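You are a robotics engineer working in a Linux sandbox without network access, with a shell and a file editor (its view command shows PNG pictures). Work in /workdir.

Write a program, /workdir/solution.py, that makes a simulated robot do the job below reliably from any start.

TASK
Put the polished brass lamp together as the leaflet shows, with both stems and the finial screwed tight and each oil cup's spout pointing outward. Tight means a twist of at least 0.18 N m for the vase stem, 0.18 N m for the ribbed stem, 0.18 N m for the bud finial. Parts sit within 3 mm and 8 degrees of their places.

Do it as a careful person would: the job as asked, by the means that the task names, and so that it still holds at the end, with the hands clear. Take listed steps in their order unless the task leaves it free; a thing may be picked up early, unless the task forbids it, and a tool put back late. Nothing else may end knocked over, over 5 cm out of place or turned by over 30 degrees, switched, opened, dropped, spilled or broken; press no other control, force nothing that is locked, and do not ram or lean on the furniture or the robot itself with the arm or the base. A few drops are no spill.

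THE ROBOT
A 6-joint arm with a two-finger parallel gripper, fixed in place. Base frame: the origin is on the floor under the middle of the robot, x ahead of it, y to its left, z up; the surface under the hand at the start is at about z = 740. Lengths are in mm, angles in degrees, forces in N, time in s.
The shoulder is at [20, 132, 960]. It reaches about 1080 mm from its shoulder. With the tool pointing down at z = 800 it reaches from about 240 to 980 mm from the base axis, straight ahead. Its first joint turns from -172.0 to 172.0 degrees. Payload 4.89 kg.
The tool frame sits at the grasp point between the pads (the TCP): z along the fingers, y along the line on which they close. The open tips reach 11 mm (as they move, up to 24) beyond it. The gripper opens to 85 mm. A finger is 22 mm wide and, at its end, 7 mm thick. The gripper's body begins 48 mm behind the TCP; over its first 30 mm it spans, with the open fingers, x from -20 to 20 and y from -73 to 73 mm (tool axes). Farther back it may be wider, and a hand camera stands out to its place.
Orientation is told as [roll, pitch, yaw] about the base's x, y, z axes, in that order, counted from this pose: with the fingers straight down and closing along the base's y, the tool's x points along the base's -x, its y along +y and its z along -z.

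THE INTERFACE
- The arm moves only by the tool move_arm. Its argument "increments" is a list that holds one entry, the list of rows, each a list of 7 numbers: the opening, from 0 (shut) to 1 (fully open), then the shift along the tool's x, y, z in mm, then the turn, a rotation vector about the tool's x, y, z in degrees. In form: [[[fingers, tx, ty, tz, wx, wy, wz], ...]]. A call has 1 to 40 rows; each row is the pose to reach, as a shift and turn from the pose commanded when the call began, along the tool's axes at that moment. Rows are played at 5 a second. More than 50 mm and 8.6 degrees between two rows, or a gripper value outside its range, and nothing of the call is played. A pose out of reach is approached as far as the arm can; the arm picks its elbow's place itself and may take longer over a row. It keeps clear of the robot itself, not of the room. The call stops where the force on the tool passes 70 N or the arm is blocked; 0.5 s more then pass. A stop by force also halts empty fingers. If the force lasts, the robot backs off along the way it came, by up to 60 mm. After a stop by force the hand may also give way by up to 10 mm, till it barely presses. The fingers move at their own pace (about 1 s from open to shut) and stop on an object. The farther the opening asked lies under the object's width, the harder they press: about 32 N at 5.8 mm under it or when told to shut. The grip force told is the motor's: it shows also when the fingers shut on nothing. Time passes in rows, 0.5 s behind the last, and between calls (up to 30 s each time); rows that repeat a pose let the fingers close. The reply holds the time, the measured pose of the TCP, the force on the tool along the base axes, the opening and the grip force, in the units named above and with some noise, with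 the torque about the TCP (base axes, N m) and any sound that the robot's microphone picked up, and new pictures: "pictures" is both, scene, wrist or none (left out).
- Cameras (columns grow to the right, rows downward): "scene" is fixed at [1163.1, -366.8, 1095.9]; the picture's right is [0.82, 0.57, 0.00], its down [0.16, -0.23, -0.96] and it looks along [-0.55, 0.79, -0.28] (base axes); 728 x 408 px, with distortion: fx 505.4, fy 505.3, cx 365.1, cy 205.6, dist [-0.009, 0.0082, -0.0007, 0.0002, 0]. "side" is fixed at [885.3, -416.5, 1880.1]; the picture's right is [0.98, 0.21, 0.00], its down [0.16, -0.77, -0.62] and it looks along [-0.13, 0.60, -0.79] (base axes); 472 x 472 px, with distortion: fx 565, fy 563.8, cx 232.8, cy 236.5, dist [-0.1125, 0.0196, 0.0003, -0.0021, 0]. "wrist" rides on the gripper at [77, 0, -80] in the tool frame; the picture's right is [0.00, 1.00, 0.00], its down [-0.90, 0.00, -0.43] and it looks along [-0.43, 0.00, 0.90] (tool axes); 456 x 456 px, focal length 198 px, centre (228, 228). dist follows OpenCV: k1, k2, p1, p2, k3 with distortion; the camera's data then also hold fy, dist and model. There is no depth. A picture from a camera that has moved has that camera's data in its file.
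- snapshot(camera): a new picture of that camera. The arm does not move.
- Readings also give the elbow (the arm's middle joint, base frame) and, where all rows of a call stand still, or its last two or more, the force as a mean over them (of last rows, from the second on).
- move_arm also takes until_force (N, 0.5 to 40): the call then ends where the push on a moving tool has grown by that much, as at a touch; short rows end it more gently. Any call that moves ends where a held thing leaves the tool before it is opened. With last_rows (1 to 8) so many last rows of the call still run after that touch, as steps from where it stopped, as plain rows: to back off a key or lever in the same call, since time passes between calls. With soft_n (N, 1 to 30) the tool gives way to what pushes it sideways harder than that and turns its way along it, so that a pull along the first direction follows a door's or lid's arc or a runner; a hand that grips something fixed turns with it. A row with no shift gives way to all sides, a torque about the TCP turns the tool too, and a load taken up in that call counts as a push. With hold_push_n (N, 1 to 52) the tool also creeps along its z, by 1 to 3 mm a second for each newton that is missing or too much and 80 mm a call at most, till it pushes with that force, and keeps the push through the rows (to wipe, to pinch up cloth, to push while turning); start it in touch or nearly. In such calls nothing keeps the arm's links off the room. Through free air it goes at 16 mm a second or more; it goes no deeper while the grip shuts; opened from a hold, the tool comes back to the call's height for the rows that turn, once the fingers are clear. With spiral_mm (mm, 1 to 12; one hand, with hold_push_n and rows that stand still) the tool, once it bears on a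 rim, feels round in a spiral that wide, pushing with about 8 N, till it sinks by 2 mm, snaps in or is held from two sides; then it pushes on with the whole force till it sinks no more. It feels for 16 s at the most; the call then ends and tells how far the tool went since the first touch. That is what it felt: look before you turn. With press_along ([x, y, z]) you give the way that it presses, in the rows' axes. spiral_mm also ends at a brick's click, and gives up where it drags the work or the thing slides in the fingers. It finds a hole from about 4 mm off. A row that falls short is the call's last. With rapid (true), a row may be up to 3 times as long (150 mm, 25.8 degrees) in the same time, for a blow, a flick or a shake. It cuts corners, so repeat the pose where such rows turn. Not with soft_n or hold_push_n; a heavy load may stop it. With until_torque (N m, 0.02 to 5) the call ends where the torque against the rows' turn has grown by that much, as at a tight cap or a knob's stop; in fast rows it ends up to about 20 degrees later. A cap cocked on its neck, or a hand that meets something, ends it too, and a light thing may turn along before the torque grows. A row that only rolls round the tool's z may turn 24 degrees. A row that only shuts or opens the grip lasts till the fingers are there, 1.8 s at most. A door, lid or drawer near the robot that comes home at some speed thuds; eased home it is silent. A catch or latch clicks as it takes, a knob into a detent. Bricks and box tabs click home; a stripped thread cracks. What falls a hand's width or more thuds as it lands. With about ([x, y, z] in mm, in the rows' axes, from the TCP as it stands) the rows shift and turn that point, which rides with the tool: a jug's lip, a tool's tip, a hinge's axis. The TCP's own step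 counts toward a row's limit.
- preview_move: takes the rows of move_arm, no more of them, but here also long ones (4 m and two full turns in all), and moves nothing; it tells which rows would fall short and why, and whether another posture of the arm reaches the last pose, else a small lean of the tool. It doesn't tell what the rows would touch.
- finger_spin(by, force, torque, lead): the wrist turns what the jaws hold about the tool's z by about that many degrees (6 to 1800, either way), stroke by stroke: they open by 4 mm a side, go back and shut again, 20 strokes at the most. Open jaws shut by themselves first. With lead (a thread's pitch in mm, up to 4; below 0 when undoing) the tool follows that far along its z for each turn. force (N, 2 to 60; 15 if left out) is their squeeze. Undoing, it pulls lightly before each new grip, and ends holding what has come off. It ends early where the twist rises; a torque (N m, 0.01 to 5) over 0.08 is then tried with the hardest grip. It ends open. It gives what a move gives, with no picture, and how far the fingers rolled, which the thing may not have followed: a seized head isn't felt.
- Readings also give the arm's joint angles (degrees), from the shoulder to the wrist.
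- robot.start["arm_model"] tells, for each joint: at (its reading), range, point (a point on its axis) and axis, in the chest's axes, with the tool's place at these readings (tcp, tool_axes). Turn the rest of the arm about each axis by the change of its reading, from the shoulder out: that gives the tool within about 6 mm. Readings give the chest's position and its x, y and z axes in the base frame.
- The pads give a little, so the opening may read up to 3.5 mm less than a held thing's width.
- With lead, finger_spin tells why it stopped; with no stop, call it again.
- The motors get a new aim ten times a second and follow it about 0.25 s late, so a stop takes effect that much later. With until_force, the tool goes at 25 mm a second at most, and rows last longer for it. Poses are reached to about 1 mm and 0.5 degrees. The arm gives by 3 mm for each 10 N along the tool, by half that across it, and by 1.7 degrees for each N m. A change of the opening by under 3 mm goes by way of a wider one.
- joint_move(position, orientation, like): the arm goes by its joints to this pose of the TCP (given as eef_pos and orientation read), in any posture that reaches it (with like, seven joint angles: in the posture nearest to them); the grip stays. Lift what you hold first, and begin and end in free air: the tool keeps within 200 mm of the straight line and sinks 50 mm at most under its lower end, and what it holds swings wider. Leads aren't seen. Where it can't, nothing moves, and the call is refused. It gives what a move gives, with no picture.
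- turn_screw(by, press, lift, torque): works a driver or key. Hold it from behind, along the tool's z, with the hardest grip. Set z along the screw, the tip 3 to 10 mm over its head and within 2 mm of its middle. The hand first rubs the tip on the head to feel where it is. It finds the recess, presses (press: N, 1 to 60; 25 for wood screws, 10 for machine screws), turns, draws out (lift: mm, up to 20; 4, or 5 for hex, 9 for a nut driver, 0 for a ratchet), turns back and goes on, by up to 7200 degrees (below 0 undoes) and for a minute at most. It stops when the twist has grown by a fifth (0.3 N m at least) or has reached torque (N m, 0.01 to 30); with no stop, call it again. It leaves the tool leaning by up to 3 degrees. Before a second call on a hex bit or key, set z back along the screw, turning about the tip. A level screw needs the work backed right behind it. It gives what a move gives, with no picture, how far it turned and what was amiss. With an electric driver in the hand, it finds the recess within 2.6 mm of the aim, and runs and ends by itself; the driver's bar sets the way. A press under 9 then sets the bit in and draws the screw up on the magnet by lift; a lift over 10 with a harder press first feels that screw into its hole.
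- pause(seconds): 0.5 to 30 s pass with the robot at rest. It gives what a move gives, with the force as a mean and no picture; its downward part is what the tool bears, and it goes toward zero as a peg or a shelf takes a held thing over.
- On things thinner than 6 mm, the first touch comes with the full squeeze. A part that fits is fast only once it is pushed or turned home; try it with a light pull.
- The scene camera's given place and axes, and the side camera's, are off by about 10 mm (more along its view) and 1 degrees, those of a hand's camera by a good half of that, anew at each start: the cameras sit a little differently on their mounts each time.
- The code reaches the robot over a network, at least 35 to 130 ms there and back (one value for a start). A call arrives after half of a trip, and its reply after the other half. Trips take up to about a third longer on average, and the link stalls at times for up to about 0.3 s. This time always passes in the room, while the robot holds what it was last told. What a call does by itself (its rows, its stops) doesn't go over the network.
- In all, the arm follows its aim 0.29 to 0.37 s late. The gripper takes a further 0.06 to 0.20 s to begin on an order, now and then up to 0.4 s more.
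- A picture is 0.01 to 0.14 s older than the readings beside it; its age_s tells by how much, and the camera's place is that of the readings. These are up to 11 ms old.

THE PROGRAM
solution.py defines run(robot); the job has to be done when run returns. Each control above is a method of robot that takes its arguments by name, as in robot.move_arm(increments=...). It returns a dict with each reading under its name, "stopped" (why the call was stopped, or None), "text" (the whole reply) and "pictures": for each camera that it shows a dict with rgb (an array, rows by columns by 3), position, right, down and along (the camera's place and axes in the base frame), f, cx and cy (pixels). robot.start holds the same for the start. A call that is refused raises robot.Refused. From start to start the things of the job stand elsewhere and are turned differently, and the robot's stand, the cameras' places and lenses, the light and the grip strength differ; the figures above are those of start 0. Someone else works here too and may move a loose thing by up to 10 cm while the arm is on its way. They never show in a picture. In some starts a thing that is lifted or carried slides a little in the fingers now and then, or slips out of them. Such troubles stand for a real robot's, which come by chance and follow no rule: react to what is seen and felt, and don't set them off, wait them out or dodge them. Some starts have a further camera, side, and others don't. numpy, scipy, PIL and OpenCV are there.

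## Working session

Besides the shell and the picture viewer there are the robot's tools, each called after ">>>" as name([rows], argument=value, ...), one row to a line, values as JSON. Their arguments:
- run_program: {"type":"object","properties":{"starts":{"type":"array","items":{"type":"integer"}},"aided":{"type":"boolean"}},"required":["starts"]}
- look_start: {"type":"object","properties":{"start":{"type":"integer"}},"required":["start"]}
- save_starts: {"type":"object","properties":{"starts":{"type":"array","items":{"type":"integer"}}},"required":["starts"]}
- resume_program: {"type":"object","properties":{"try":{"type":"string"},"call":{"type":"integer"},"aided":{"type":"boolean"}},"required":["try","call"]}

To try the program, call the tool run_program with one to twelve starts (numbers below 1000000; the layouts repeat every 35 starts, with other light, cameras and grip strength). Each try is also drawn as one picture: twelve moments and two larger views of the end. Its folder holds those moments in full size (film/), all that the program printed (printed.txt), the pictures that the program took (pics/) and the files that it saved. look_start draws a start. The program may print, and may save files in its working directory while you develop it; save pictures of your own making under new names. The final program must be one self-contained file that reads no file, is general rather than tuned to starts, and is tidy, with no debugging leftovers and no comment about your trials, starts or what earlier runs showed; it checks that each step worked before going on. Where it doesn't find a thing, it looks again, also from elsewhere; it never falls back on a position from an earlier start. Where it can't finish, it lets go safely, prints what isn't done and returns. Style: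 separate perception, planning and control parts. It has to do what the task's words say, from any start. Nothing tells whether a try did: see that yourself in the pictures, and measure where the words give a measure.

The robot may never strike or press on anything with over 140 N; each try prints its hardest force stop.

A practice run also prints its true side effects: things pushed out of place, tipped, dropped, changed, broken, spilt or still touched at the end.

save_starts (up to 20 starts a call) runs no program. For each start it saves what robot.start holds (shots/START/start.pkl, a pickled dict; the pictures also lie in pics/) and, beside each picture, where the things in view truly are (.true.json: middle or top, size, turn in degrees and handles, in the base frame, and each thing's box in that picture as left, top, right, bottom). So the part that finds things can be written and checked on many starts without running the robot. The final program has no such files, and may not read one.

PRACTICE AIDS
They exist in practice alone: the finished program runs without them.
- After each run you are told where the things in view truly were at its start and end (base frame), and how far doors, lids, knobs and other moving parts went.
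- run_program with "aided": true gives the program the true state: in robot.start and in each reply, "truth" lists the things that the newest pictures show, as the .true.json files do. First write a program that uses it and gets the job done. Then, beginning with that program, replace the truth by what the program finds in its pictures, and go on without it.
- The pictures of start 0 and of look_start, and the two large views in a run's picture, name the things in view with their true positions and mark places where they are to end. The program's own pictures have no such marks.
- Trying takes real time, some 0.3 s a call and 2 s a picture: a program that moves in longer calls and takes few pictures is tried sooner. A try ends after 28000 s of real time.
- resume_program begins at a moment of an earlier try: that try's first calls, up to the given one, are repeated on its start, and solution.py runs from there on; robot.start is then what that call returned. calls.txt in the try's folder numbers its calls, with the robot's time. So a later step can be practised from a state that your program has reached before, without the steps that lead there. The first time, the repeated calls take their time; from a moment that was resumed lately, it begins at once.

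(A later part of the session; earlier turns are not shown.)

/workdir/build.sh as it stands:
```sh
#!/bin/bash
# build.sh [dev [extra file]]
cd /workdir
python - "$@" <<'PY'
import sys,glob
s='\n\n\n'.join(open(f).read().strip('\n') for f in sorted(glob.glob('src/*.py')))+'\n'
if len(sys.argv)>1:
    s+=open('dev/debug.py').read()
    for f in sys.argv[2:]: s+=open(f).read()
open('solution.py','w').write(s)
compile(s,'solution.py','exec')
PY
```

>>> run_program(starts=[231,208,212,215], aided=true)

```text
start 231: the program ran to its end; ended at 1224 s after 383 calls; force stops 0; side effects: none; picture: runs/047_start231/film.png
truly, at the start (base frame, mm): lamp foot middle [589.0, 593.0, 779.0], turned 129.0 degrees; drip plate middle [192.0, 523.0, 751.0], turned -45.0 degrees; large bead middle [200.0, 721.0, 747.0], turned 92.0 degrees; five-armed ring middle [444.0, 751.0, 751.0], turned -53.0 degrees; oil cup middle [786.0, 394.0, 754.0], turned 156.0 degrees; oil cup middle [481.0, 485.0, 754.0], turned -22.0 degrees; oil cup middle [653.0, 452.0, 754.0], turned -139.0 degrees; oil cup middle [379.0, 496.0, 754.0], turned 36.0 degrees; oil cup middle [508.0, 373.0, 754.0], turned 43.0 degrees; lipped bowl middle [727.0, 272.0, 752.0], turned -166.0 degrees; small bead middle [894.0, 211.0, 746.0], turned 29.0 degrees; vase stem middle [367.0, 888.0, 781.0], turned 10.0 degrees; ribbed stem middle [274.0, 836.0, 785.0], turned -102.0 degrees; bud finial middle [679.0, 128.0, 761.0], turned -29.0 degrees
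truly, at the end (base frame, mm): lamp foot middle [589.0, 593.0, 779.0], turned 129.0 degrees; drip plate middle [589.0, 594.0, 783.0], turned -68.0 degrees; large bead middle [589.0, 594.0, 801.0], turned 62.0 degrees; five-armed ring middle [584.0, 590.0, 870.0], turned -52.0 degrees; oil cup middle [608.0, 661.0, 879.0], turned 164.0 degrees; oil cup middle [614.0, 528.0, 879.0], turned 21.0 degrees; oil cup middle [534.0, 550.0, 879.0], turned -51.0 degrees; oil cup middle [660.0, 597.0, 879.0], turned 93.0 degrees; oil cup middle [530.0, 633.0, 879.0], turned -123.0 degrees; lipped bowl middle [589.0, 594.0, 938.0], turned -122.0 degrees; small bead middle [589.0, 594.0, 956.0], turned 59.0 degrees; vase stem middle [589.0, 593.0, 850.0], turned -40.0 degrees; ribbed stem middle [589.0, 593.0, 926.0], turned -157.0 degrees; bud finial middle [589.0, 593.0, 983.0], turned -31.0 degrees
The vase stem is screwed down to 0.50 N m.
The ribbed stem is screwed down to 0.50 N m.
Looking again: the bud finial is not where it was
The bud finial is screwed down to 0.47 N m.
The lamp is together.
cpu 76 sim 1223.5 setbacks 0

start 208: the program ran to its end; ended at 1740 s after 658 calls; force stops 0; side effects: none; picture: runs/047_start208/film.png
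truly, at the start (base frame, mm): lamp foot middle [594.0, 587.0, 779.0], turned -25.0 degrees; drip plate middle [259.0, 356.0, 751.0], turned 55.0 degrees; large bead middle [155.0, 611.0, 747.0], turned -130.0 degrees; five-armed ring middle [418.0, 762.0, 751.0], turned 125.0 degrees; oil cup middle [805.0, 258.0, 754.0], turned 21.0 degrees; oil cup middle [480.0, 496.0, 754.0], turned 121.0 degrees; oil cup middle [623.0, 188.0, 754.0], turned 148.0 degrees; oil cup middle [745.0, 137.0, 754.0], turned -34.0 degrees; oil cup middle [527.0, 398.0, 754.0], turned 135.0 degrees; lipped bowl middle [720.0, 464.0, 752.0], turned 12.0 degrees; small bead middle [909.0, 424.0, 746.0], turned -162.0 degrees; vase stem middle [251.0, 683.0, 781.0], turned 165.0 degrees; ribbed stem middle [267.0, 781.0, 785.0], turned -66.0 degrees; bud finial middle [732.0, 335.0, 761.0], turned 140.0 degrees
truly, at the end (base frame, mm): lamp foot middle [594.0, 587.0, 779.0], turned -26.0 degrees; drip plate middle [595.0, 586.0, 783.0], turned 55.0 degrees; large bead middle [595.0, 587.0, 801.0], turned -161.0 degrees; five-armed ring middle [601.0, 586.0, 870.0], turned 87.0 degrees; oil cup middle [665.0, 583.0, 879.0], turned 87.0 degrees; oil cup middle [536.0, 549.0, 879.0], turned -57.0 degrees; oil cup middle [620.0, 652.0, 879.0], turned 159.0 degrees; oil cup middle [614.0, 519.0, 879.0], turned 16.0 degrees; oil cup middle [541.0, 631.0, 879.0], turned -129.0 degrees; lipped bowl middle [594.0, 587.0, 938.0], turned 18.0 degrees; small bead middle [595.0, 587.0, 956.0], turned -143.0 degrees; vase stem middle [594.0, 587.0, 850.0], turned 113.0 degrees; ribbed stem middle [594.0, 587.0, 926.0], turned -120.0 degrees; bud finial middle [594.0, 587.0, 983.0], turned 159.0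 degrees
The vase stem is screwed down to 0.50 N m.
The ribbed stem is screwed down to 0.50 N m.
Looking again: something has been moved near the oil cup
Looking TEST slide 1.3 0
Looking again: the bud finial did not come to its seat
Looking TEST slide 2.0 1.5
Looking again: the bud finial did not come to its seat
Looking TEST slide 3.0 -1.5
Looking again: the bud finial did not come to its seat
Looking TEST slide 0.0 3.0
Looking again: the bud finial did not come to its seat
Looking TEST slide 1.0 -3.5
Looking again: the bud finial did not come to its seat
Looking TEST slide 0.0 0.0
Looking again: TEST forced
The bud finial is screwed down to 0.36 N m.
The lamp is together.
cpu 95 sim 1740.0 setbacks 0

start 212: the program ran to its end; ended at 1719 s after 624 calls; force stops 0; side effects: none; picture: runs/047_start212/film.png
truly, at the start (base frame, mm): lamp foot middle [752.0, 535.0, 779.0], turned -107.0 degrees; drip plate middle [425.0, 460.0, 751.0], turned 95.0 degrees; large bead middle [319.0, 709.0, 747.0], turned -94.0 degrees; five-armed ring middle [549.0, 629.0, 751.0], turned 46.0 degrees; oil cup middle [886.0, 210.0, 754.0], turned -100.0 degrees; oil cup middle [1014.0, 276.0, 754.0], turned 160.0 degrees; oil cup middle [791.0, 257.0, 754.0], turned -91.0 degrees; oil cup middle [663.0, 338.0, 754.0], turned 13.0 degrees; oil cup middle [967.0, 351.0, 754.0], turned 66.0 degrees; lipped bowl middle [844.0, 391.0, 752.0], turned -54.0 degrees; small bead middle [676.0, 419.0, 746.0], turned -136.0 degrees; vase stem middle [534.0, 803.0, 781.0], turned 148.0 degrees; ribbed stem middle [412.0, 829.0, 785.0], turned -7.0 degrees; bud finial middle [776.0, 115.0, 761.0], turned -168.0 degrees
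truly, at the end (base frame, mm): lamp foot middle [720.0, 509.0, 779.0], turned -105.0 degrees; drip plate middle [720.0, 509.0, 783.0], turned 85.0 degrees; large bead middle [720.0, 509.0, 801.0], turned -124.0 degrees; five-armed ring middle [721.0, 503.0, 870.0], turned 9.0 degrees; oil cup middle [671.0, 559.0, 879.0], turned -135.0 degrees; oil cup middle [752.0, 572.0, 879.0], turned 152.0 degrees; oil cup middle [657.0, 477.0, 879.0], turned -63.0 degrees; oil cup middle [731.0, 439.0, 879.0], turned 8.0 degrees; oil cup middle [789.0, 498.0, 879.0], turned 81.0 degrees; lipped bowl middle [720.0, 509.0, 938.0], turned -59.0 degrees; small bead middle [720.0, 509.0, 956.0], turned -135.0 degrees; vase stem middle [720.0, 509.0, 850.0], turned 100.0 degrees; ribbed stem middle [720.0, 509.0, 926.0], turned -67.0 degrees; bud finial middle [720.0, 509.0, 983.0], turned 120.0 degrees
Looking again: something has been moved near the oil cup
The vase stem is screwed down to 0.50 N m.
The ribbed stem is screwed down to 0.50 N m.
Looking TEST slide 1.3 0
Looking again: the bud finial did not come to its seat
Looking TEST slide 2.0 1.5
Looking again: the bud finial did not come to its seat
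Looking TEST slide 3.0 -1.5
Looking again: the bud finial did not come to its seat
Looking TEST slide 0.0 3.0
Looking again: TEST forced
Looking TEST slide 1.0 -3.5
Looking again: the bud finial did not come to its seat
Looking TEST slide 0.0 0.0
Looking again: TEST forced
The bud finial is screwed down to 0.50 N m.
The lamp is together.
cpu 98 sim 1718.6 setbacks 0

start 215: the program ran to its end; ended at 1837 s after 711 calls; force stops 0; side effects: none; picture: runs/047_start215/film.png
truly, at the start (base frame, mm): lamp foot middle [719.0, 538.0, 779.0], turned -38.0 degrees; drip plate middle [294.0, 473.0, 751.0], turned -28.0 degrees; large bead middle [313.0, 776.0, 747.0], turned 55.0 degrees; five-armed ring middle [476.0, 633.0, 751.0], turned 141.0 degrees; oil cup middle [974.0, 375.0, 754.0], turned -72.0 degrees; oil cup middle [483.0, 432.0, 754.0], turned -170.0 degrees; oil cup middle [669.0, 262.0, 754.0], turned 111.0 degrees; oil cup middle [567.0, 502.0, 754.0], turned -94.0 degrees; oil cup middle [628.0, 396.0, 754.0], turned -153.0 degrees; lipped bowl middle [808.0, 388.0, 752.0], turned -118.0 degrees; small bead middle [699.0, 108.0, 746.0], turned 27.0 degrees; vase stem middle [544.0, 920.0, 781.0], turned -89.0 degrees; ribbed stem middle [436.0, 768.0, 785.0], turned 39.0 degrees; bud finial middle [735.0, 184.0, 761.0], turned 15.0 degrees
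truly, at the end (base frame, mm): lamp foot middle [706.0, 528.0, 779.0], turned -38.0 degrees; drip plate middle [706.0, 528.0, 783.0], turned -49.0 degrees; large bead middle [706.0, 528.0, 801.0], turned 25.0 degrees; five-armed ring middle [708.0, 534.0, 870.0], turned 156.0 degrees; oil cup middle [644.0, 493.0, 879.0], turned -60.0 degrees; oil cup middle [734.0, 592.0, 879.0], turned 156.0 degrees; oil cup middle [775.0, 520.0, 879.0], turned 84.0 degrees; oil cup middle [653.0, 576.0, 879.0], turned -133.0 degrees; oil cup middle [719.0, 459.0, 879.0], turned 12.0 degrees; lipped bowl middle [706.0, 528.0, 938.0], turned -129.0 degrees; small bead middle [706.0, 528.0, 956.0], turned 61.0 degrees; vase stem middle [706.0, 528.0, 850.0], turned -132.0 degrees; ribbed stem middle [706.0, 528.0, 926.0], turned -2.0 degrees; bud finial middle [706.0, 528.0, 983.0], turned 53.0 degrees
The vase stem is screwed down to 0.50 N m.
The ribbed stem is screwed down to 0.50 N m.
Looking TEST slide 1.3 0
Looking again: the bud finial did not come to its seat
Looking TEST slide 2.0 1.5
Looking again: the bud finial did not come to its seat
Looking TEST slide 3.0 -1.5
Looking again: the bud finial did not come to its seat
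Looking TEST slide 0.0 3.0
Looking again: TEST forced
Looking TEST slide 1.0 -3.5
Looking again: the bud finial did not come to its seat
Looking TEST slide 0.0 0.0
Looking again: TEST forced
The bud finial is screwed down to 0.48 N m.
The lamp is together.
cpu 94 sim 1837.3 setbacks 0
```

```bash
cd /workdir && cp tmp/solution_044.py solution.py && for s in 208 212 215; do echo "== $s"; grep -n "TEST\|Looking again\|   IN" runs/047_start$s/log.txt | cut -c1-230 | awk '/TEST|Looking/ {print; next} /withdraw|press_down/ {print}' | head -70; done | cut -c1-210 | head -150
```

```text
== 208
52:Looking again: something has been moved near the oil cup
89:Looking TEST slide 1.3 0
93:   IN [986.2] insert/press_down [594.0, 586.5, 1000.2] F [-1.9, -3.1, 5.2] w 28.6 fin ([594.0, 587.0, 991.0], 0) bead ([594.0, 587.0, 956.0], 0) 
95:   IN [990.6] insert/press_down [593.8, 586.3, 1000.1] F [0.4, 0.7, 0.5] w 28.6 fin ([594.0, 587.0, 991.0], 0) bead ([594.0, 587.0, 956.0], 0) stopped in row 7: it sank and bears again, or is held from t
96:Looking again: the bud finial did not come to its seat
98:   IN [993.4] recover/withdraw [593.7, 586.4, 1016.4] F [0.7, -0.3, -0.9] w 28.6 fin ([594.0, 587.0, 1006.0], 0) bead ([594.0, 587.0, 956.0], 0) 
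102:   IN [1005.2] recover/set_down/withdraw [399.1, 550.2, 820.3] F [0.3, 0.0, 0.0] w 41.9 fin ([400.0, 550.0, 761.0], 0) bead ([594.0, 587.0, 956.0], 0) 
104:   IN [1007.0] recover/withdraw [400.1, 549.2, 868.2] F [-0.4, -0.3, 0.3] w 41.9 fin ([400.0, 550.0, 761.0], 0) bead ([594.0, 587.0, 956.0], 0) 
111:Looking TEST slide 2.0 1.5
120:   IN [1072.6] insert/press_down [594.6, 587.0, 1002.6] F [-1.2, -1.0, 5.4] w 28.0 fin ([595.0, 588.0, 992.0], 6) bead ([594.0, 587.0, 956.0], 0) 
121:Looking again: the bud finial did not come to its seat
123:   IN [1075.4] recover/withdraw [593.9, 587.5, 1014.6] F [0.3, 0.4, -0.9] w 28.0 fin ([595.0, 588.0, 1004.0], 6) bead ([594.0, 587.0, 956.0], 0) 
127:   IN [1087.2] recover/set_down/withdraw [401.6, 625.2, 821.4] F [-0.3, -0.4, 0.1] w 41.2 fin ([401.0, 625.0, 761.0], 0) bead ([594.0, 587.0, 956.0], 0) 
129:   IN [1089.2] recover/withdraw [401.1, 625.1, 865.3] F [-0.4, -0.2, -0.3] w 41.2 fin ([401.0, 625.0, 761.0], 0) bead ([594.0, 587.0, 956.0], 0) 
136:Looking TEST slide 3.0 -1.5
143:   IN [1151.9] insert/press_down [594.2, 586.8, 1002.8] F [7.3, 2.9, 3.4] w 28.8 fin ([592.0, 586.0, 992.0], 6) bead ([594.0, 587.0, 956.0], 0) 
144:Looking again: the bud finial did not come to its seat
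146:   IN [1154.6] recover/withdraw [591.7, 586.5, 1014.8] F [0.1, 0.0, -1.8] w 28.8 fin ([590.0, 585.0, 1004.0], 6) bead ([594.0, 587.0, 956.0], 0) 
150:   IN [1166.5] recover/set_down/withdraw [401.0, 549.5, 822.0] F [-0.4, -0.5, 0.5] w 41.8 fin ([402.0, 550.0, 761.0], 0) bead ([594.0, 587.0, 956.0], 0) 
152:   IN [1168.4] recover/withdraw [401.4, 549.9, 865.2] F [-1.3, -0.3, 0.3] w 41.8 fin ([402.0, 550.0, 761.0], 0) bead ([594.0, 587.0, 956.0], 0) 
159:Looking TEST slide 0.0 3.0
164:   IN [1227.1] insert/press_down [594.1, 587.3, 999.7] F [0.4, -0.4, 5.2] w 28.8 fin ([596.0, 589.0, 992.0], 1) bead ([594.0, 587.0, 956.0], 0) 
166:   IN [1244.0] insert/press_down [592.9, 585.4, 996.8] F [-2.9, 0.3, 6.5] w 28.3 fin ([594.0, 586.0, 991.0], 0) bead ([594.0, 587.0, 956.0], 0) 
167:Looking again: the bud finial did not come to its seat
169:   IN [1246.7] recover/withdraw [594.0, 583.5, 1009.2] F [0.2, -0.4, -0.4] w 28.3 fin ([595.0, 585.0, 1003.0], 0) bead ([594.0, 587.0, 956.0], 0) 
173:   IN [1258.6] recover/set_down/withdraw [524.8, 400.5, 820.3] F [-0.3, 0.2, -0.6] w 41.1 fin ([526.0, 401.0, 761.0], 0) bead ([594.0, 587.0, 956.0], 0) 
175:   IN [1260.5] recover/withdraw [523.9, 400.8, 867.7] F [-0.2, 0.5, -1.0] w 41.1 fin ([526.0, 401.0, 761.0], 0) bead ([594.0, 587.0, 956.0], 0) 
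182:Looking TEST slide 1.0 -3.5
191:   IN [1331.0] insert/press_down [594.3, 586.7, 1000.9] F [-0.7, -0.1, 2.9] w 28.8 fin ([592.0, 584.0, 992.0], 0) bead ([594.0, 587.0, 956.0], 0) 
192:Looking again: the bud finial did not come to its seat
194:   IN [1333.7] recover/withdraw [594.2, 586.7, 1013.3] F [-0.2, -0.1, -1.1] w 28.8 fin ([592.0, 584.0, 1005.0], 0) bead ([594.0, 587.0, 956.0], 0) 
198:   IN [1346.0] recover/set_down/withdraw [399.6, 549.8, 822.8] F [0.5, 0.3, -0.8] w 41.9 fin ([397.0, 549.0, 761.0], 0) bead ([594.0, 587.0, 956.0], 0) 
200:   IN [1347.9] recover/withdraw [399.4, 549.6, 865.8] F [0.1, 0.6, 0.5] w 41.9 fin ([397.0, 549.0, 761.0], 0) bead ([594.0, 587.0, 956.0], 0) 
207:Looking TEST slide 0.0 0.0
216:   IN [1414.6] insert/press_down [594.0, 586.7, 997.8] F [-2.7, -2.8, 4.4] w 28.0 fin ([594.0, 587.0, 991.0], 0) bead ([594.0, 587.0, 956.0], 0) 
218:Looking again: TEST forced
220:   IN [1417.3] recover/withdraw [595.4, 587.0, 1010.6] F [0.9, -0.2, -0.4] w 28.0 fin ([595.0, 587.0, 1004.0], 0) bead ([594.0, 587.0, 956.0], 0) 
224:   IN [1430.2] recover/set_down/withdraw [400.0, 549.3, 819.7] F [-1.1, 0.1, -0.4] w 41.3 fin ([400.0, 549.0, 761.0], 0) bead ([594.0, 587.0, 956.0], 0) 
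226:   IN [1432.1] recover/withdraw [400.4, 549.9, 867.9] F [-0.6, 0.3, -0.8] w 41.3 fin ([400.0, 549.0, 761.0], 0) bead ([594.0, 587.0, 956.0], 0) 
238:   IN [1495.1] insert/press_down [594.2, 586.7, 998.6] F [-0.1, -4.5, 5.2] w 28.8 fin ([594.0, 587.0, 991.0], 0) bead ([595.0, 587.0, 956.0], 0) 
240:   IN [1499.5] insert/press_down [594.1, 586.5, 998.5] F [0.1, 1.2, -0.2] w 28.8 fin ([594.0, 587.0, 991.0], 0) bead ([594.0, 587.0, 956.0], 0) stopped in row 7: it sank and bears again, or is held from t
== 212
18:Looking again: something has been moved near the oil cup
92:Looking TEST slide 1.3 0
96:   IN [1014.3] insert/press_down [718.8, 508.7, 999.9] F [1.1, 0.9, 4.8] w 28.7 fin ([719.0, 509.0, 991.0], 0) bead ([720.0, 509.0, 956.0], 0) 
98:   IN [1018.0] insert/press_down [718.7, 508.7, 999.9] F [0.5, 0.4, 0.7] w 28.7 fin ([719.0, 509.0, 991.0], 0) bead ([720.0, 509.0, 956.0], 0) stopped in row 7: it sank and bears again, or is held from t
99:Looking again: the bud finial did not come to its seat
101:   IN [1020.8] recover/withdraw [719.0, 508.7, 1015.8] F [0.3, -0.5, -2.0] w 28.7 fin ([719.0, 509.0, 1007.0], 0) bead ([720.0, 509.0, 956.0], 0) 
105:   IN [1033.1] recover/set_down/withdraw [649.7, 325.5, 819.3] F [0.1, -0.3, 0.2] w 42.0 fin ([651.0, 325.0, 761.0], 0) bead ([720.0, 509.0, 956.0], 0) 
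107:   IN [1035.0] recover/withdraw [649.1, 325.4, 867.2] F [0.7, 0.6, -0.3] w 42.0 fin ([651.0, 325.0, 761.0], 0) bead ([720.0, 509.0, 956.0], 0) 
114:Looking TEST slide 2.0 1.5
118:   IN [1094.8] insert/press_down [718.0, 508.4, 1000.3] F [-3.5, -1.6, 6.1] w 28.8 fin ([720.0, 509.0, 991.0], 0) bead ([720.0, 509.0, 956.0], 0) 
120:   IN [1111.7] insert/press_down [717.8, 508.3, 1000.3] F [-7.7, -6.8, 5.2] w 28.8 fin ([720.0, 509.0, 991.0], 0) bead ([720.0, 509.0, 956.0], 0) 
121:Looking again: the bud finial did not come to its seat
123:   IN [1114.5] recover/withdraw [720.4, 509.8, 1013.3] F [-0.2, -0.5, -1.4] w 28.8 fin ([722.0, 511.0, 1004.0], 0) bead ([720.0, 509.0, 956.0], 0) 
127:   IN [1126.2] recover/set_down/withdraw [649.4, 325.5, 819.1] F [-0.4, -0.3, 0.1] w 41.8 fin ([651.0, 326.0, 761.0], 0) bead ([720.0, 509.0, 956.0], 0) 
129:   IN [1128.1] recover/withdraw [649.5, 325.3, 866.7] F [0.1, -0.6, -0.3] w 41.8 fin ([651.0, 326.0, 761.0], 0) bead ([720.0, 509.0, 956.0], 0) 
136:Looking TEST slide 3.0 -1.5
139:   IN [1189.4] insert/press_down [720.7, 509.9, 1001.4] F [3.4, 3.8, 3.3] w 28.9 fin ([719.0, 509.0, 991.0], 0) bead ([720.0, 509.0, 956.0], 0) 
140:Looking again: the bud finial did not come to its seat
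142:   IN [1192.2] recover/withdraw [720.0, 509.8, 1014.1] F [-0.8, 0.2, -1.8] w 28.9 fin ([718.0, 509.0, 1003.0], 0) bead ([720.0, 509.0, 956.0], 0) 
146:   IN [1204.0] recover/set_down/withdraw [650.6, 324.5, 820.5] F [-0.1, 0.4, -0.8] w 42.0 fin ([649.0, 325.0, 761.0], 0) bead ([720.0, 509.0, 956.0], 0) 
148:   IN [1205.9] recover/withdraw [650.0, 325.4, 868.4] F [0.3, 0.1, 0.1] w 42.0 fin ([649.0, 325.0, 761.0], 0) bead ([720.0, 509.0, 956.0], 0) 
155:Looking TEST slide 0.0 3.0
161:   IN [1265.9] insert/press_down [719.5, 509.0, 999.8] F [-0.7, 0.1, 5.4] w 28.8 fin ([723.0, 511.0, 992.0], 0) bead ([720.0, 509.0, 956.0], 0) 
163:   IN [1274.2] insert/press_down [716.6, 507.1, 998.0] F [-0.4, -0.2, 0.4] w 28.3 fin ([720.0, 509.0, 991.0], 0) bead ([720.0, 509.0, 956.0], 0) stopped in row 7: it sank and bears again, or is held from t
165:Looking again: TEST forced
167:   IN [1277.0] recover/withdraw [716.7, 508.1, 1013.8] F [-0.4, -0.3, -1.6] w 28.3 fin ([720.0, 510.0, 1007.0], 0) bead ([720.0, 509.0, 956.0], 0) 
171:   IN [1288.7] recover/set_down/withdraw [575.9, 376.3, 820.8] F [-0.2, -0.6, 0.2] w 41.3 fin ([579.0, 376.0, 761.0], 0) bead ([720.0, 509.0, 956.0], 0) 
173:   IN [1290.6] recover/withdraw [576.1, 375.3, 869.1] F [-0.5, -0.4, 0.8] w 41.3 fin ([579.0, 376.0, 761.0], 0) bead ([720.0, 509.0, 956.0], 0) 
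180:Looking TEST slide 1.0 -3.5
186:   IN [1354.8] insert/press_down [719.8, 508.5, 1001.1] F [-0.2, -0.4, 4.9] w 28.6 fin ([717.0, 507.0, 992.0], 0) bead ([720.0, 509.0, 956.0], 0) 
187:Looking again: the bud finial did not come to its seat
189:   IN [1357.5] recover/withdraw [720.2, 508.6, 1013.0] F [0.1, 0.9, -1.4] w 28.6 fin ([717.0, 507.0, 1004.0], 0) bead ([720.0, 509.0, 956.0], 0) 
193:   IN [1369.2] recover/set_down/withdraw [650.3, 325.5, 822.1] F [0.6, -0.1, -0.3] w 42.0 fin ([647.0, 324.0, 761.0], 0) bead ([720.0, 509.0, 956.0], 0) 
195:   IN [1371.1] recover/withdraw [650.1, 325.5, 866.0] F [-0.1, -0.4, -0.6] w 42.0 fin ([647.0, 324.0, 761.0], 0) bead ([720.0, 509.0, 956.0], 0) 
202:Looking TEST slide 0.0 0.0
205:   IN [1430.3] insert/press_down [719.7, 509.1, 998.6] F [0.1, 0.6, 4.4] w 28.7 fin ([720.0, 509.0, 991.0], 0) bead ([720.0, 509.0, 956.0], 0) 
207:   IN [1434.5] insert/press_down [719.6, 509.0, 998.6] F [0.0, 0.5, 0.4] w 28.7 fin ([720.0, 509.0, 991.0], 0) bead ([720.0, 509.0, 956.0], 0) stopped in row 7: it sank and bears again, or is held from t
209:Looking again: TEST forced
211:   IN [1437.3] recover/withdraw [719.7, 508.9, 1015.1] F [-1.0, 0.6, -1.4] w 28.7 fin ([720.0, 509.0, 1007.0], 0) bead ([720.0, 509.0, 956.0], 0) 
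215:   IN [1449.6] recover/set_down/withdraw [649.7, 324.8, 821.1] F [0.4, -0.3, -0.1] w 41.5 fin ([650.0, 325.0, 761.0], 0) bead ([720.0, 509.0, 956.0], 0) 
217:   IN [1451.5] recover/withdraw [649.3, 324.8, 865.3] F [0.5, 0.2, 0.5] w 41.5 fin ([650.0, 325.0, 761.0], 0) bead ([720.0, 509.0, 956.0], 0) 
229:   IN [1513.4] insert/press_down [719.4, 508.7, 998.1] F [0.1, 0.6, 5.0] w 28.6 fin ([720.0, 509.0, 991.0], 0) bead ([720.0, 509.0, 956.0], 0) 
231:   IN [1517.6] insert/press_down [719.3, 508.6, 998.1] F [1.4, 0.7, 0.2] w 28.6 fin ([720.0, 509.0, 991.0], 0) bead ([720.0, 509.0, 956.0], 0) stopped in row 7: it sank and bears again, or is held from t
== 215
95:Looking TEST slide 1.3 0
98:   IN [1120.2] insert/press_down [705.7, 527.6, 1002.1] F [-4.2, -2.7, 4.5] w 28.9 fin ([706.0, 528.0, 991.0], 0) bead ([706.0, 528.0, 956.0], 0) 
99:Looking again: the bud finial did not come to its seat
101:   IN [1122.9] recover/withdraw [706.9, 527.8, 1014.8] F [0.4, -0.1, -0.9] w 28.9 fin ([707.0, 528.0, 1004.0], 0) bead ([706.0, 528.0, 956.0], 0) 
105:   IN [1135.7] recover/set_down/withdraw [575.5, 676.4, 820.1] F [0.2, -0.5, 0.6] w 42.8 fin ([576.0, 675.0, 761.0], 0) bead ([706.0, 528.0, 956.0], 0) 
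107:   IN [1137.6] recover/withdraw [575.6, 676.0, 868.5] F [1.2, -0.1, -0.1] w 42.8 fin ([576.0, 675.0, 761.0], 0) bead ([706.0, 528.0, 956.0], 0) 
114:Looking TEST slide 2.0 1.5
120:   IN [1202.9] insert/press_down [705.0, 526.9, 1000.7] F [-2.6, -1.0, 6.2] w 28.6 fin ([706.0, 528.0, 991.0], 0) bead ([706.0, 528.0, 956.0], 0) 
122:   IN [1207.0] insert/press_down [704.8, 526.7, 1000.7] F [0.3, 0.7, -0.7] w 28.6 fin ([706.0, 528.0, 991.0], 0) bead ([706.0, 528.0, 956.0], 0) stopped in row 7: it sank and bears again, or is held from t
123:   IN [1209.0] insert/press_down [704.8, 526.7, 1000.7] F [-0.1, 0.6, 3.4] w 28.6 fin ([706.0, 528.0, 991.0], 0) bead ([706.0, 528.0, 956.0], 0) 
124:Looking again: the bud finial did not come to its seat
126:   IN [1211.8] recover/withdraw [704.3, 526.5, 1013.9] F [-0.3, 0.2, -1.2] w 28.6 fin ([706.0, 528.0, 1004.0], 0) bead ([706.0, 528.0, 956.0], 0) 
130:   IN [1225.2] recover/set_down/withdraw [575.4, 675.4, 819.6] F [-0.1, 0.0, -0.2] w 41.9 fin ([575.0, 677.0, 761.0], 0) bead ([706.0, 528.0, 956.0], 0) 
132:   IN [1227.0] recover/withdraw [575.2, 675.4, 866.8] F [-0.3, 0.2, -0.1] w 41.9 fin ([575.0, 677.0, 761.0], 0) bead ([706.0, 528.0, 956.0], 0) 
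139:Looking TEST slide 3.0 -1.5
143:   IN [1286.9] insert/press_down [705.7, 527.6, 1002.7] F [-0.1, 0.7, 4.4] w 28.6 fin ([705.0, 527.0, 992.0], 5) bead ([706.0, 528.0, 956.0], 0) 
144:Looking again: the bud finial did not come to its seat
146:   IN [1289.6] recover/withdraw [704.8, 527.8, 1015.5] F [0.0, -0.4, -1.0] w 28.6 fin ([704.0, 527.0, 1004.0], 5) bead ([706.0, 528.0, 956.0], 0) 
150:   IN [1302.5] recover/set_down/withdraw [574.8, 674.9, 821.3] F [0.4, -0.5, 1.7] w 42.1 fin ([575.0, 676.0, 761.0], 0) bead ([706.0, 528.0, 956.0], 0) 
152:   IN [1304.4] recover/withdraw [574.9, 674.9, 866.7] F [-0.1, -0.3, 0.3] w 42.1 fin ([575.0, 676.0, 761.0], 0) bead ([706.0, 528.0, 956.0], 0) 
159:Looking TEST slide 0.0 3.0
164:   IN [1366.8] insert/press_down [705.5, 526.8, 999.8] F [-0.2, 0.8, 3.3] w 28.6 fin ([708.0, 529.0, 992.0], 1) bead ([706.0, 528.0, 956.0], 0) 
166:   IN [1373.5] insert/press_down [704.0, 525.9, 997.9] F [0.7, 1.0, 0.7] w 28.8 fin ([706.0, 528.0, 991.0], 0) bead ([706.0, 528.0, 956.0], 0) stopped in row 7: it sank and bears again, or is held from t
168:Looking again: TEST forced
170:   IN [1376.2] recover/withdraw [704.2, 526.1, 1013.5] F [0.5, 0.2, -1.0] w 28.8 fin ([706.0, 528.0, 1007.0], 0) bead ([706.0, 528.0, 956.0], 0) 
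174:   IN [1389.7] recover/set_down/withdraw [573.4, 675.8, 822.2] F [0.2, 0.0, -0.2] w 41.9 fin ([576.0, 678.0, 761.0], 0) bead ([706.0, 528.0, 956.0], 0) 
176:   IN [1391.6] recover/withdraw [573.4, 674.9, 865.5] F [0.2, 0.1, -0.3] w 41.9 fin ([576.0, 678.0, 761.0], 0) bead ([706.0, 528.0, 956.0], 0) 
183:Looking TEST slide 1.0 -3.5
192:   IN [1456.5] insert/press_down [705.3, 526.7, 1001.6] F [-0.1, 1.1, 5.5] w 29.0 fin ([703.0, 525.0, 992.0], 0) bead ([706.0, 528.0, 956.0], 0) 
193:Looking again: the bud finial did not come to its seat
195:   IN [1459.3] recover/withdraw [705.7, 526.9, 1014.8] F [0.8, 0.4, -0.9] w 29.0 fin ([703.0, 525.0, 1005.0], 1) bead ([706.0, 528.0, 956.0], 0) 
199:   IN [1472.7] recover/set_down/withdraw [575.8, 676.1, 817.8] F [-0.3, -0.4, -0.1] w 42.7 fin ([574.0, 673.0, 761.0], 0) bead ([706.0, 528.0, 956.0], 0) 
201:   IN [1474.0] recover/withdraw [575.9, 676.2, 821.8] F [0.0, -0.4, -0.2] w 42.7 fin ([574.0, 673.0, 761.0], 0) bead ([706.0, 528.0, 956.0], 0) 
202:   IN [1475.9] recover/withdraw [575.3, 676.2, 867.0] F [-0.3, -0.4, 0.3] w 42.7 fin ([574.0, 673.0, 761.0], 0) bead ([706.0, 528.0, 956.0], 0) 
209:Looking TEST slide 0.0 0.0
218:   IN [1547.3] insert/press_down [705.7, 527.4, 998.2] F [0.6, 2.9, 5.6] w 28.7 fin ([706.0, 528.0, 991.0], 0) bead ([706.0, 528.0, 956.0], 0) 
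220:   IN [1552.1] insert/press_down [705.7, 527.4, 998.1] F [0.8, 1.1, 0.8] w 28.7 fin ([706.0, 528.0, 991.0], 0) bead ([706.0, 528.0, 956.0], 0) stopped in row 7: it sank and bears again, or is held from t
222:Looking again: TEST forced
224:   IN [1554.8] recover/withdraw [705.6, 526.4, 1014.1] F [-0.9, 0.3, -0.4] w 28.7 fin ([706.0, 527.0, 1007.0], 0) bead ([706.0, 528.0, 956.0], 0) 
228:   IN [1568.6] recover/set_down/withdraw [574.4, 675.8, 821.1] F [0.0, -0.2, -0.8] w 41.5 fin ([575.0, 676.0, 761.0], 0) bead ([706.0, 528.0, 956.0], 0) 
230:   IN [1570.5] recover/withdraw [574.4, 676.5, 864.7] F [0.2, 0.9, -0.2] w 41.5 fin ([575.0, 676.0, 761.0], 0) bead ([706.0, 528.0, 956.0], 0) 
241:   IN [1630.2] insert/press_down [705.3, 527.4, 998.5] F [1.3, 0.9, 4.6] w 28.1 fin ([706.0, 528.0, 991.0], 0) bead ([706.0, 528.0, 956.0], 0) 
243:   IN [1635.0] insert/press_down [705.2, 527.3, 998.4] F [0.1, -0.7, 0.1] w 28.1 fin ([706.0, 528.0, 991.0], 0) bead ([706.0, 528.0, 956.0], 0) stopped in row 7: it sank and bears again, or is held from t
```

```bash
cd /workdir && d=$(ls -d runs/04[56]_start231); echo $d; ls $d; cat $d/printed.txt; grep -n "" $d/calls.txt | awk -F'[ :]+' '1' | sed -n '1,3p'; awk '{print}' $d/calls.txt | grep -n -E " 10[2-6][0-9]\.[0-9]" | cut -c1-260
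```

```text
runs/046_start231
calls.txt
film
film.png
pics
printed.txt
solution.py
Looking again: something has been moved near the oil cup
The vase stem is screwed down to 0.50 N m.
The ribbed stem is screwed down to 0.50 N m.
Looking again: the bud finial did not come to its seat
Looking again: the part has slipped in the fingers, or out of them
The bud finial is screwed down to 0.44 N m.
The lamp is together.
1:1 0.1 s snapshot
2:2 2.6 s move_arm
3:3 2.7 s snapshot
360:360 1021.5 s move_arm
361:361 1023.0 s move_arm
362:362 1024.3 s move_arm
363:363 1026.7 s move_arm
364:364 1043.6 s move_arm
365:365 1044.9 s move_arm
366:366 1046.4 s move_arm
367:367 1047.8 s move_arm
368:368 1051.1 s move_arm
369:369 1052.4 s move_arm
370:370 1054.4 s move_arm
371:371 1056.9 s move_arm
372:372 1057.0 s snapshot
373:373 1059.4 s move_arm
374:374 1059.4 s snapshot
375:375 1061.8 s move_arm
376:376 1061.8 s snapshot
377:377 1064.2 s move_arm
378:378 1064.3 s snapshot
379:379 1069.9 s move_arm
380:380 1069.9 s snapshot
```

```bash
cd /workdir && ./build.sh dev dev/x_tight.py && echo built
```

```text
built
```

```bash
cd /workdir && sed -n 160,178p runs/047_start208/log.txt | cut -c1-200; sed -n 340,372p runs/046_start231/calls.txt; ls runs/046_start231/film runs/046_start231/pics | head -30; grep -n "   IN" runs/047_start231/log.txt | cut -c1-220
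```

```text
   IN [1220.9] insert [595.5, 587.7, 1014.3] F [-0.4, -0.7, -0.2] w 28.8 fin ([598.0, 590.0, 1007.0], 0) bead ([594.0, 587.0, 956.0], 0) 
   IN [1222.4] insert/feel [594.3, 587.5, 1003.1] F [0.3, -0.6, -0.6] w 28.8 fin ([597.0, 589.0, 996.0], 0) bead ([594.0, 587.0, 956.0], 0) 
   IN [1223.6] insert/trim [593.5, 586.5, 1002.2] F [1.0, -0.5, -1.0] w 28.8 fin ([596.0, 588.0, 995.0], 0) bead ([594.0, 587.0, 956.0], 0) 
   IN [1224.9] insert/trim [594.4, 587.2, 1003.1] F [-0.8, 0.6, -0.5] w 28.8 fin ([596.0, 589.0, 995.0], 0) bead ([594.0, 587.0, 956.0], 0) 
   IN [1227.1] insert/press_down [594.1, 587.3, 999.7] F [0.4, -0.4, 5.2] w 28.8 fin ([596.0, 589.0, 992.0], 1) bead ([594.0, 587.0, 956.0], 0) 
      [1244.0] move_arm [592.9, 585.4, 996.8] w 28.3 F [-2.9, 0.3, 6.5] the tool went since the first touch: [-1.3, -2.1, -3.2]
   IN [1244.0] insert/press_down [592.9, 585.4, 996.8] F [-2.9, 0.3, 6.5] w 28.3 fin ([594.0, 586.0, 991.0], 0) bead ([594.0, 587.0, 956.0], 0) 
Looking again: the bud finial did not come to its seat
   IN [1245.2] recover/grip [592.9, 585.4, 996.8] F [-2.3, 0.6, 5.2] w 28.3 fin ([594.0, 586.0, 991.0], 0) bead ([594.0, 587.0, 956.0], 0) 
   IN [1246.7] recover/withdraw [594.0, 583.5, 1009.2] F [0.2, -0.4, -0.4] w 28.3 fin ([595.0, 585.0, 1003.0], 0) bead ([594.0, 587.0, 956.0], 0) 
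   IN [1250.9] recover/set_down [524.5, 400.5, 789.6] F [-0.1, -0.2, -1.3] w 28.3 fin ([526.0, 402.0, 783.0], 1) bead ([594.0, 587.0, 956.0], 0) 
   IN [1255.1] recover/set_down/feel [524.8, 400.1, 768.0] F [-0.2, -0.3, -0.2] w 28.3 fin ([526.0, 401.0, 762.0], 1) bead ([594.0, 587.0, 956.0], 0) stopped in row 16: the force on the tool changed b
   IN [1256.7] recover/set_down/grip [524.8, 400.1, 768.1] F [-0.4, -0.5, -0.2] w 41.1 fin ([526.0, 401.0, 761.0], 0) bead ([594.0, 587.0, 956.0], 0) 
   IN [1258.6] recover/set_down/withdraw [524.8, 400.5, 820.3] F [-0.3, 0.2, -0.6] w 41.1 fin ([526.0, 401.0, 761.0], 0) bead ([594.0, 587.0, 956.0], 0) 
[1258.6]   set down [524.8 400.1 740. ] err [-1.2 -0.9  0. ]
   IN [1260.5] recover/withdraw [523.9, 400.8, 867.7] F [-0.2, 0.5, -1.0] w 41.1 fin ([526.0, 401.0, 761.0], 0) bead ([594.0, 587.0, 956.0], 0) 
[1284.6]   lamp True support 0.75/473 fit [ 0.84 -0.51  0.  ] 0.8 err [0.2 0.9 0. ]
[1290.0]   lamp True support 0.82/585 fit [-0.05 -0.15  0.  ] 0.0 err [0.2 0.9 0. ]
[1291.5]   ring [  0.66  -0.28 119.  ] support 0.00/402 err [0.16 0.51 0.  ] yaw -0.6
340 975.4 s move_arm
341 977.1 s move_arm
342 978.4 s move_arm
343 979.8 s move_arm
344 983.5 s move_arm
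345 985.6 s move_arm
346 987.4 s move_arm
347 990.9 s move_arm
348 992.8 s move_arm
349 992.9 s snapshot
350 997.1 s move_arm
351 997.2 s snapshot
352 999.5 s move_arm
353 1004.1 s move_arm
354 1004.1 s snapshot
355 1007.7 s move_arm
356 1009.0 s move_arm
357 1010.4 s move_arm
358 1012.1 s move_arm
359 1013.8 s move_arm
360 1021.5 s move_arm
361 1023.0 s move_arm
362 1024.3 s move_arm
363 1026.7 s move_arm
364 1043.6 s move_arm
365 1044.9 s move_arm
366 1046.4 s move_arm
367 1047.8 s move_arm
368 1051.1 s move_arm
369 1052.4 s move_arm
370 1054.4 s move_arm
371 1056.9 s move_arm
372 1057.0 s snapshot
runs/046_start231/film:
00_0s.png
01_50s.png
02_79s.png
03_125s.png
04_184s.png
05_237s.png
06_330s.png
07_507s.png
08_756s.png
09_1044s.png
10_1160s.png
11_1451s.png

runs/046_start231/pics:
000_scene.json
000_scene.png
000_side.json
000_side.png
000_wrist.json
000_wrist.png
001_wrist.json
001_wrist.png
003_wrist.json
003_wrist.png
006_wrist.json
006_wrist.png
008_wrist.json
008_wrist.png
010_wrist.json
92:   IN [1000.8] insert [589.5, 593.0, 1015.2] F [-0.4, 0.1, -1.5] w 28.4 fin ([590.0, 593.0, 1007.0], 1) bead ([589.0, 594.0, 956.0], 0) 
93:   IN [1002.3] insert/feel [589.7, 593.9, 1004.3] F [0.3, 0.5, -0.8] w 28.4 fin ([590.0, 594.0, 996.0], 1) bead ([589.0, 594.0, 956.0], 0) 
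94:   IN [1003.6] insert/trim [588.7, 594.0, 1003.0] F [-0.4, -0.2, -1.2] w 28.4 fin ([589.0, 595.0, 995.0], 0) bead ([589.0, 594.0, 956.0], 0) 
95:   IN [1005.0] insert/trim [589.9, 594.0, 1003.8] F [0.1, 0.5, -0.4] w 28.4 fin ([590.0, 594.0, 996.0], 0) bead ([589.0, 594.0, 956.0], 0) 
96:   IN [1006.3] insert/trim [588.9, 593.3, 1003.3] F [0.0, -0.2, -1.2] w 28.4 fin ([589.0, 594.0, 996.0], 1) bead ([589.0, 594.0, 956.0], 0) 
97:   IN [1007.6] insert/trim [588.9, 593.3, 1003.4] F [-0.1, -0.2, -1.7] w 28.4 fin ([589.0, 594.0, 996.0], 1) bead ([589.0, 594.0, 956.0], 0) 
98:   IN [1008.9] insert/trim [590.0, 594.7, 1003.7] F [-0.4, -0.5, -1.3] w 28.4 fin ([591.0, 595.0, 996.0], 0) bead ([589.0, 594.0, 956.0], 0) 
99:   IN [1010.3] insert/trim [589.0, 593.7, 1004.1] F [0.0, 0.0, -0.5] w 28.4 fin ([590.0, 594.0, 996.0], 1) bead ([589.0, 594.0, 956.0], 0) 
100:   IN [1012.6] insert/press_down [588.5, 593.2, 998.9] F [-2.0, -4.1, 5.7] w 28.4 fin ([589.0, 593.0, 991.0], 0) bead ([589.0, 594.0, 956.0], 0) 
102:   IN [1016.7] insert/press_down [588.3, 592.8, 998.8] F [0.5, 0.5, -0.2] w 28.4 fin ([589.0, 593.0, 991.0], 0) bead ([589.0, 594.0, 956.0], 0) stopped in row 7: it sank and bears again, or is held from t
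```

>>> run_program(starts=[237,208,226], aided=true)

```text
start 237: the program ran to its end; ended at 1896 s after 536 calls; force stops 0; side effects: none; picture: runs/048_start237/film.png
truly, at the start (base frame, mm): lamp foot middle [605.0, 500.0, 779.0], turned 43.0 degrees; drip plate middle [331.0, 454.0, 751.0], turned 132.0 degrees; large bead middle [229.0, 838.0, 747.0], turned 127.0 degrees; five-armed ring middle [490.0, 680.0, 751.0], turned 82.0 degrees; oil cup middle [681.0, 403.0, 754.0], turned -40.0 degrees; oil cup middle [470.0, 275.0, 754.0], turned 49.0 degrees; oil cup middle [847.0, 183.0, 754.0], turned -30.0 degrees; oil cup middle [470.0, 397.0, 754.0], turned -86.0 degrees; oil cup middle [602.0, 171.0, 754.0], turned -171.0 degrees; lipped bowl middle [807.0, 372.0, 752.0], turned -92.0 degrees; small bead middle [932.0, 156.0, 746.0], turned -125.0 degrees; vase stem middle [428.0, 889.0, 781.0], turned 91.0 degrees; ribbed stem middle [694.0, 637.0, 785.0], turned 94.0 degrees; bud finial middle [888.0, 452.0, 761.0], turned -140.0 degrees
truly, at the end (base frame, mm): lamp foot middle [604.0, 499.0, 779.0], turned 41.0 degrees; drip plate middle [605.0, 499.0, 783.0], turned 119.0 degrees; large bead middle [605.0, 499.0, 801.0], turned 85.0 degrees; five-armed ring middle [611.0, 497.0, 870.0], turned 78.0 degrees; oil cup middle [540.0, 470.0, 879.0], turned -65.0 degrees; oil cup middle [673.0, 484.0, 879.0], turned 79.0 degrees; oil cup middle [612.0, 428.0, 879.0], turned 6.0 degrees; oil cup middle [557.0, 550.0, 879.0], turned -137.0 degrees; oil cup middle [639.0, 559.0, 879.0], turned 150.0 degrees; lipped bowl middle [604.0, 499.0, 938.0], turned -66.0 degrees; small bead middle [604.0, 499.0, 956.0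], turned -106.0 degrees; vase stem middle [604.0, 499.0, 850.0], turned 41.0 degrees; ribbed stem middle [604.0, 499.0, 926.0], turned 65.0 degrees; bud finial middle [604.0, 499.0, 983.0], turned -161.0 degrees
The vase stem is screwed down to 0.41 N m.
Looking again: the part has slipped in the fingers, or out of them
The ribbed stem is screwed down to 0.38 N m.
The bud finial is screwed down to 0.31 N m.
The lamp is together.
cpu 87 sim 1895.5 setbacks 0

start 208: the program ran to its end; ended at 1705 s after 467 calls; force stops 0; side effects: none; picture: runs/048_start208/film.png
truly, at the start (base frame, mm): lamp foot middle [594.0, 587.0, 779.0], turned -25.0 degrees; drip plate middle [259.0, 356.0, 751.0], turned 55.0 degrees; large bead middle [155.0, 611.0, 747.0], turned -130.0 degrees; five-armed ring middle [418.0, 762.0, 751.0], turned 125.0 degrees; oil cup middle [805.0, 258.0, 754.0], turned 21.0 degrees; oil cup middle [480.0, 496.0, 754.0], turned 121.0 degrees; oil cup middle [623.0, 188.0, 754.0], turned 148.0 degrees; oil cup middle [745.0, 137.0, 754.0], turned -34.0 degrees; oil cup middle [527.0, 398.0, 754.0], turned 135.0 degrees; lipped bowl middle [720.0, 464.0, 752.0], turned 12.0 degrees; small bead middle [909.0, 424.0, 746.0], turned -162.0 degrees; vase stem middle [251.0, 683.0, 781.0], turned 165.0 degrees; ribbed stem middle [267.0, 781.0, 785.0], turned -66.0 degrees; bud finial middle [732.0, 335.0, 761.0], turned 140.0 degrees
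truly, at the end (base frame, mm): lamp foot middle [594.0, 587.0, 779.0], turned -26.0 degrees; drip plate middle [594.0, 587.0, 783.0], turned 54.0 degrees; large bead middle [595.0, 587.0, 801.0], turned -161.0 degrees; five-armed ring middle [600.0, 586.0, 870.0], turned 83.0 degrees; oil cup middle [663.0, 578.0, 879.0], turned 82.0 degrees; oil cup middle [532.0, 553.0, 879.0], turned -61.0 degrees; oil cup middle [623.0, 651.0, 879.0], turned 155.0 degrees; oil cup middle [607.0, 517.0, 879.0], turned 11.0 degrees; oil cup middle [542.0, 636.0, 879.0], turned -133.0 degrees; lipped bowl middle [594.0, 586.0, 938.0], turned 8.0 degrees; small bead middle [594.0, 586.0, 956.0], turned -156.0 degrees; vase stem middle [594.0, 587.0, 850.0], turned 108.0 degrees; ribbed stem middle [594.0, 587.0, 926.0], turned -132.0 degrees; bud finial middle [594.0, 587.0, 983.0], turned 99.0 degrees
The vase stem is screwed down to 0.50 N m.
The ribbed stem is screwed down to 0.50 N m.
Looking again: the bud finial did not come to its seat
The bud finial is screwed down to 0.44 N m.
The lamp is together.
cpu 73 sim 1705.2 setbacks 0

start 226: the program ran to its end; ended at 1147 s after 364 calls; force stops 0; side effects: none; picture: runs/048_start226/film.png
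truly, at the start (base frame, mm): lamp foot middle [524.0, 574.0, 779.0], turned 2.0 degrees; drip plate middle [246.0, 551.0, 751.0], turned 151.0 degrees; large bead middle [75.0, 670.0, 747.0], turned 8.0 degrees; five-armed ring middle [361.0, 771.0, 751.0], turned 47.0 degrees; oil cup middle [466.0, 280.0, 754.0], turned 173.0 degrees; oil cup middle [574.0, 365.0, 754.0], turned 173.0 degrees; oil cup middle [595.0, 258.0, 754.0], turned 105.0 degrees; oil cup middle [470.0, 168.0, 754.0], turned 62.0 degrees; oil cup middle [747.0, 449.0, 754.0], turned -177.0 degrees; lipped bowl middle [361.0, 429.0, 752.0], turned 93.0 degrees; small bead middle [727.0, 240.0, 746.0], turned 104.0 degrees; vase stem middle [90.0, 757.0, 781.0], turned 37.0 degrees; ribbed stem middle [273.0, 865.0, 785.0], turned 154.0 degrees; bud finial middle [879.0, 255.0, 761.0], turned 34.0 degrees
truly, at the end (base frame, mm): lamp foot middle [524.0, 574.0, 779.0], turned 1.0 degrees; drip plate middle [525.0, 575.0, 783.0], turned 131.0 degrees; large bead middle [525.0, 574.0, 801.0], turned -32.0 degrees; five-armed ring middle [527.0, 569.0, 870.0], turned 22.0 degrees; oil cup middle [464.0, 612.0, 879.0], turned -122.0 degrees; oil cup middle [542.0, 643.0, 879.0], turned 166.0 degrees; oil cup middle [551.0, 509.0, 879.0], turned 22.0 degrees; oil cup middle [594.0, 580.0, 879.0], turned 94.0 degrees; oil cup middle [470.0, 529.0, 879.0], turned -50.0 degrees; lipped bowl middle [524.0, 575.0, 938.0], turned 97.0 degrees; small bead middle [524.0, 574.0, 956.0], turned 133.0 degrees; vase stem middle [524.0, 574.0, 850.0], turned -27.0 degrees; ribbed stem middle [524.0, 574.0, 926.0], turned 99.0 degrees; bud finial middle [524.0, 574.0, 983.0], turned 35.0 degrees
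The vase stem is screwed down to 0.50 N m.
The ribbed stem is screwed down to 0.50 N m.
The bud finial is screwed down to 0.50 N m.
The lamp is together.
cpu 56 sim 1146.9 setbacks 0
```

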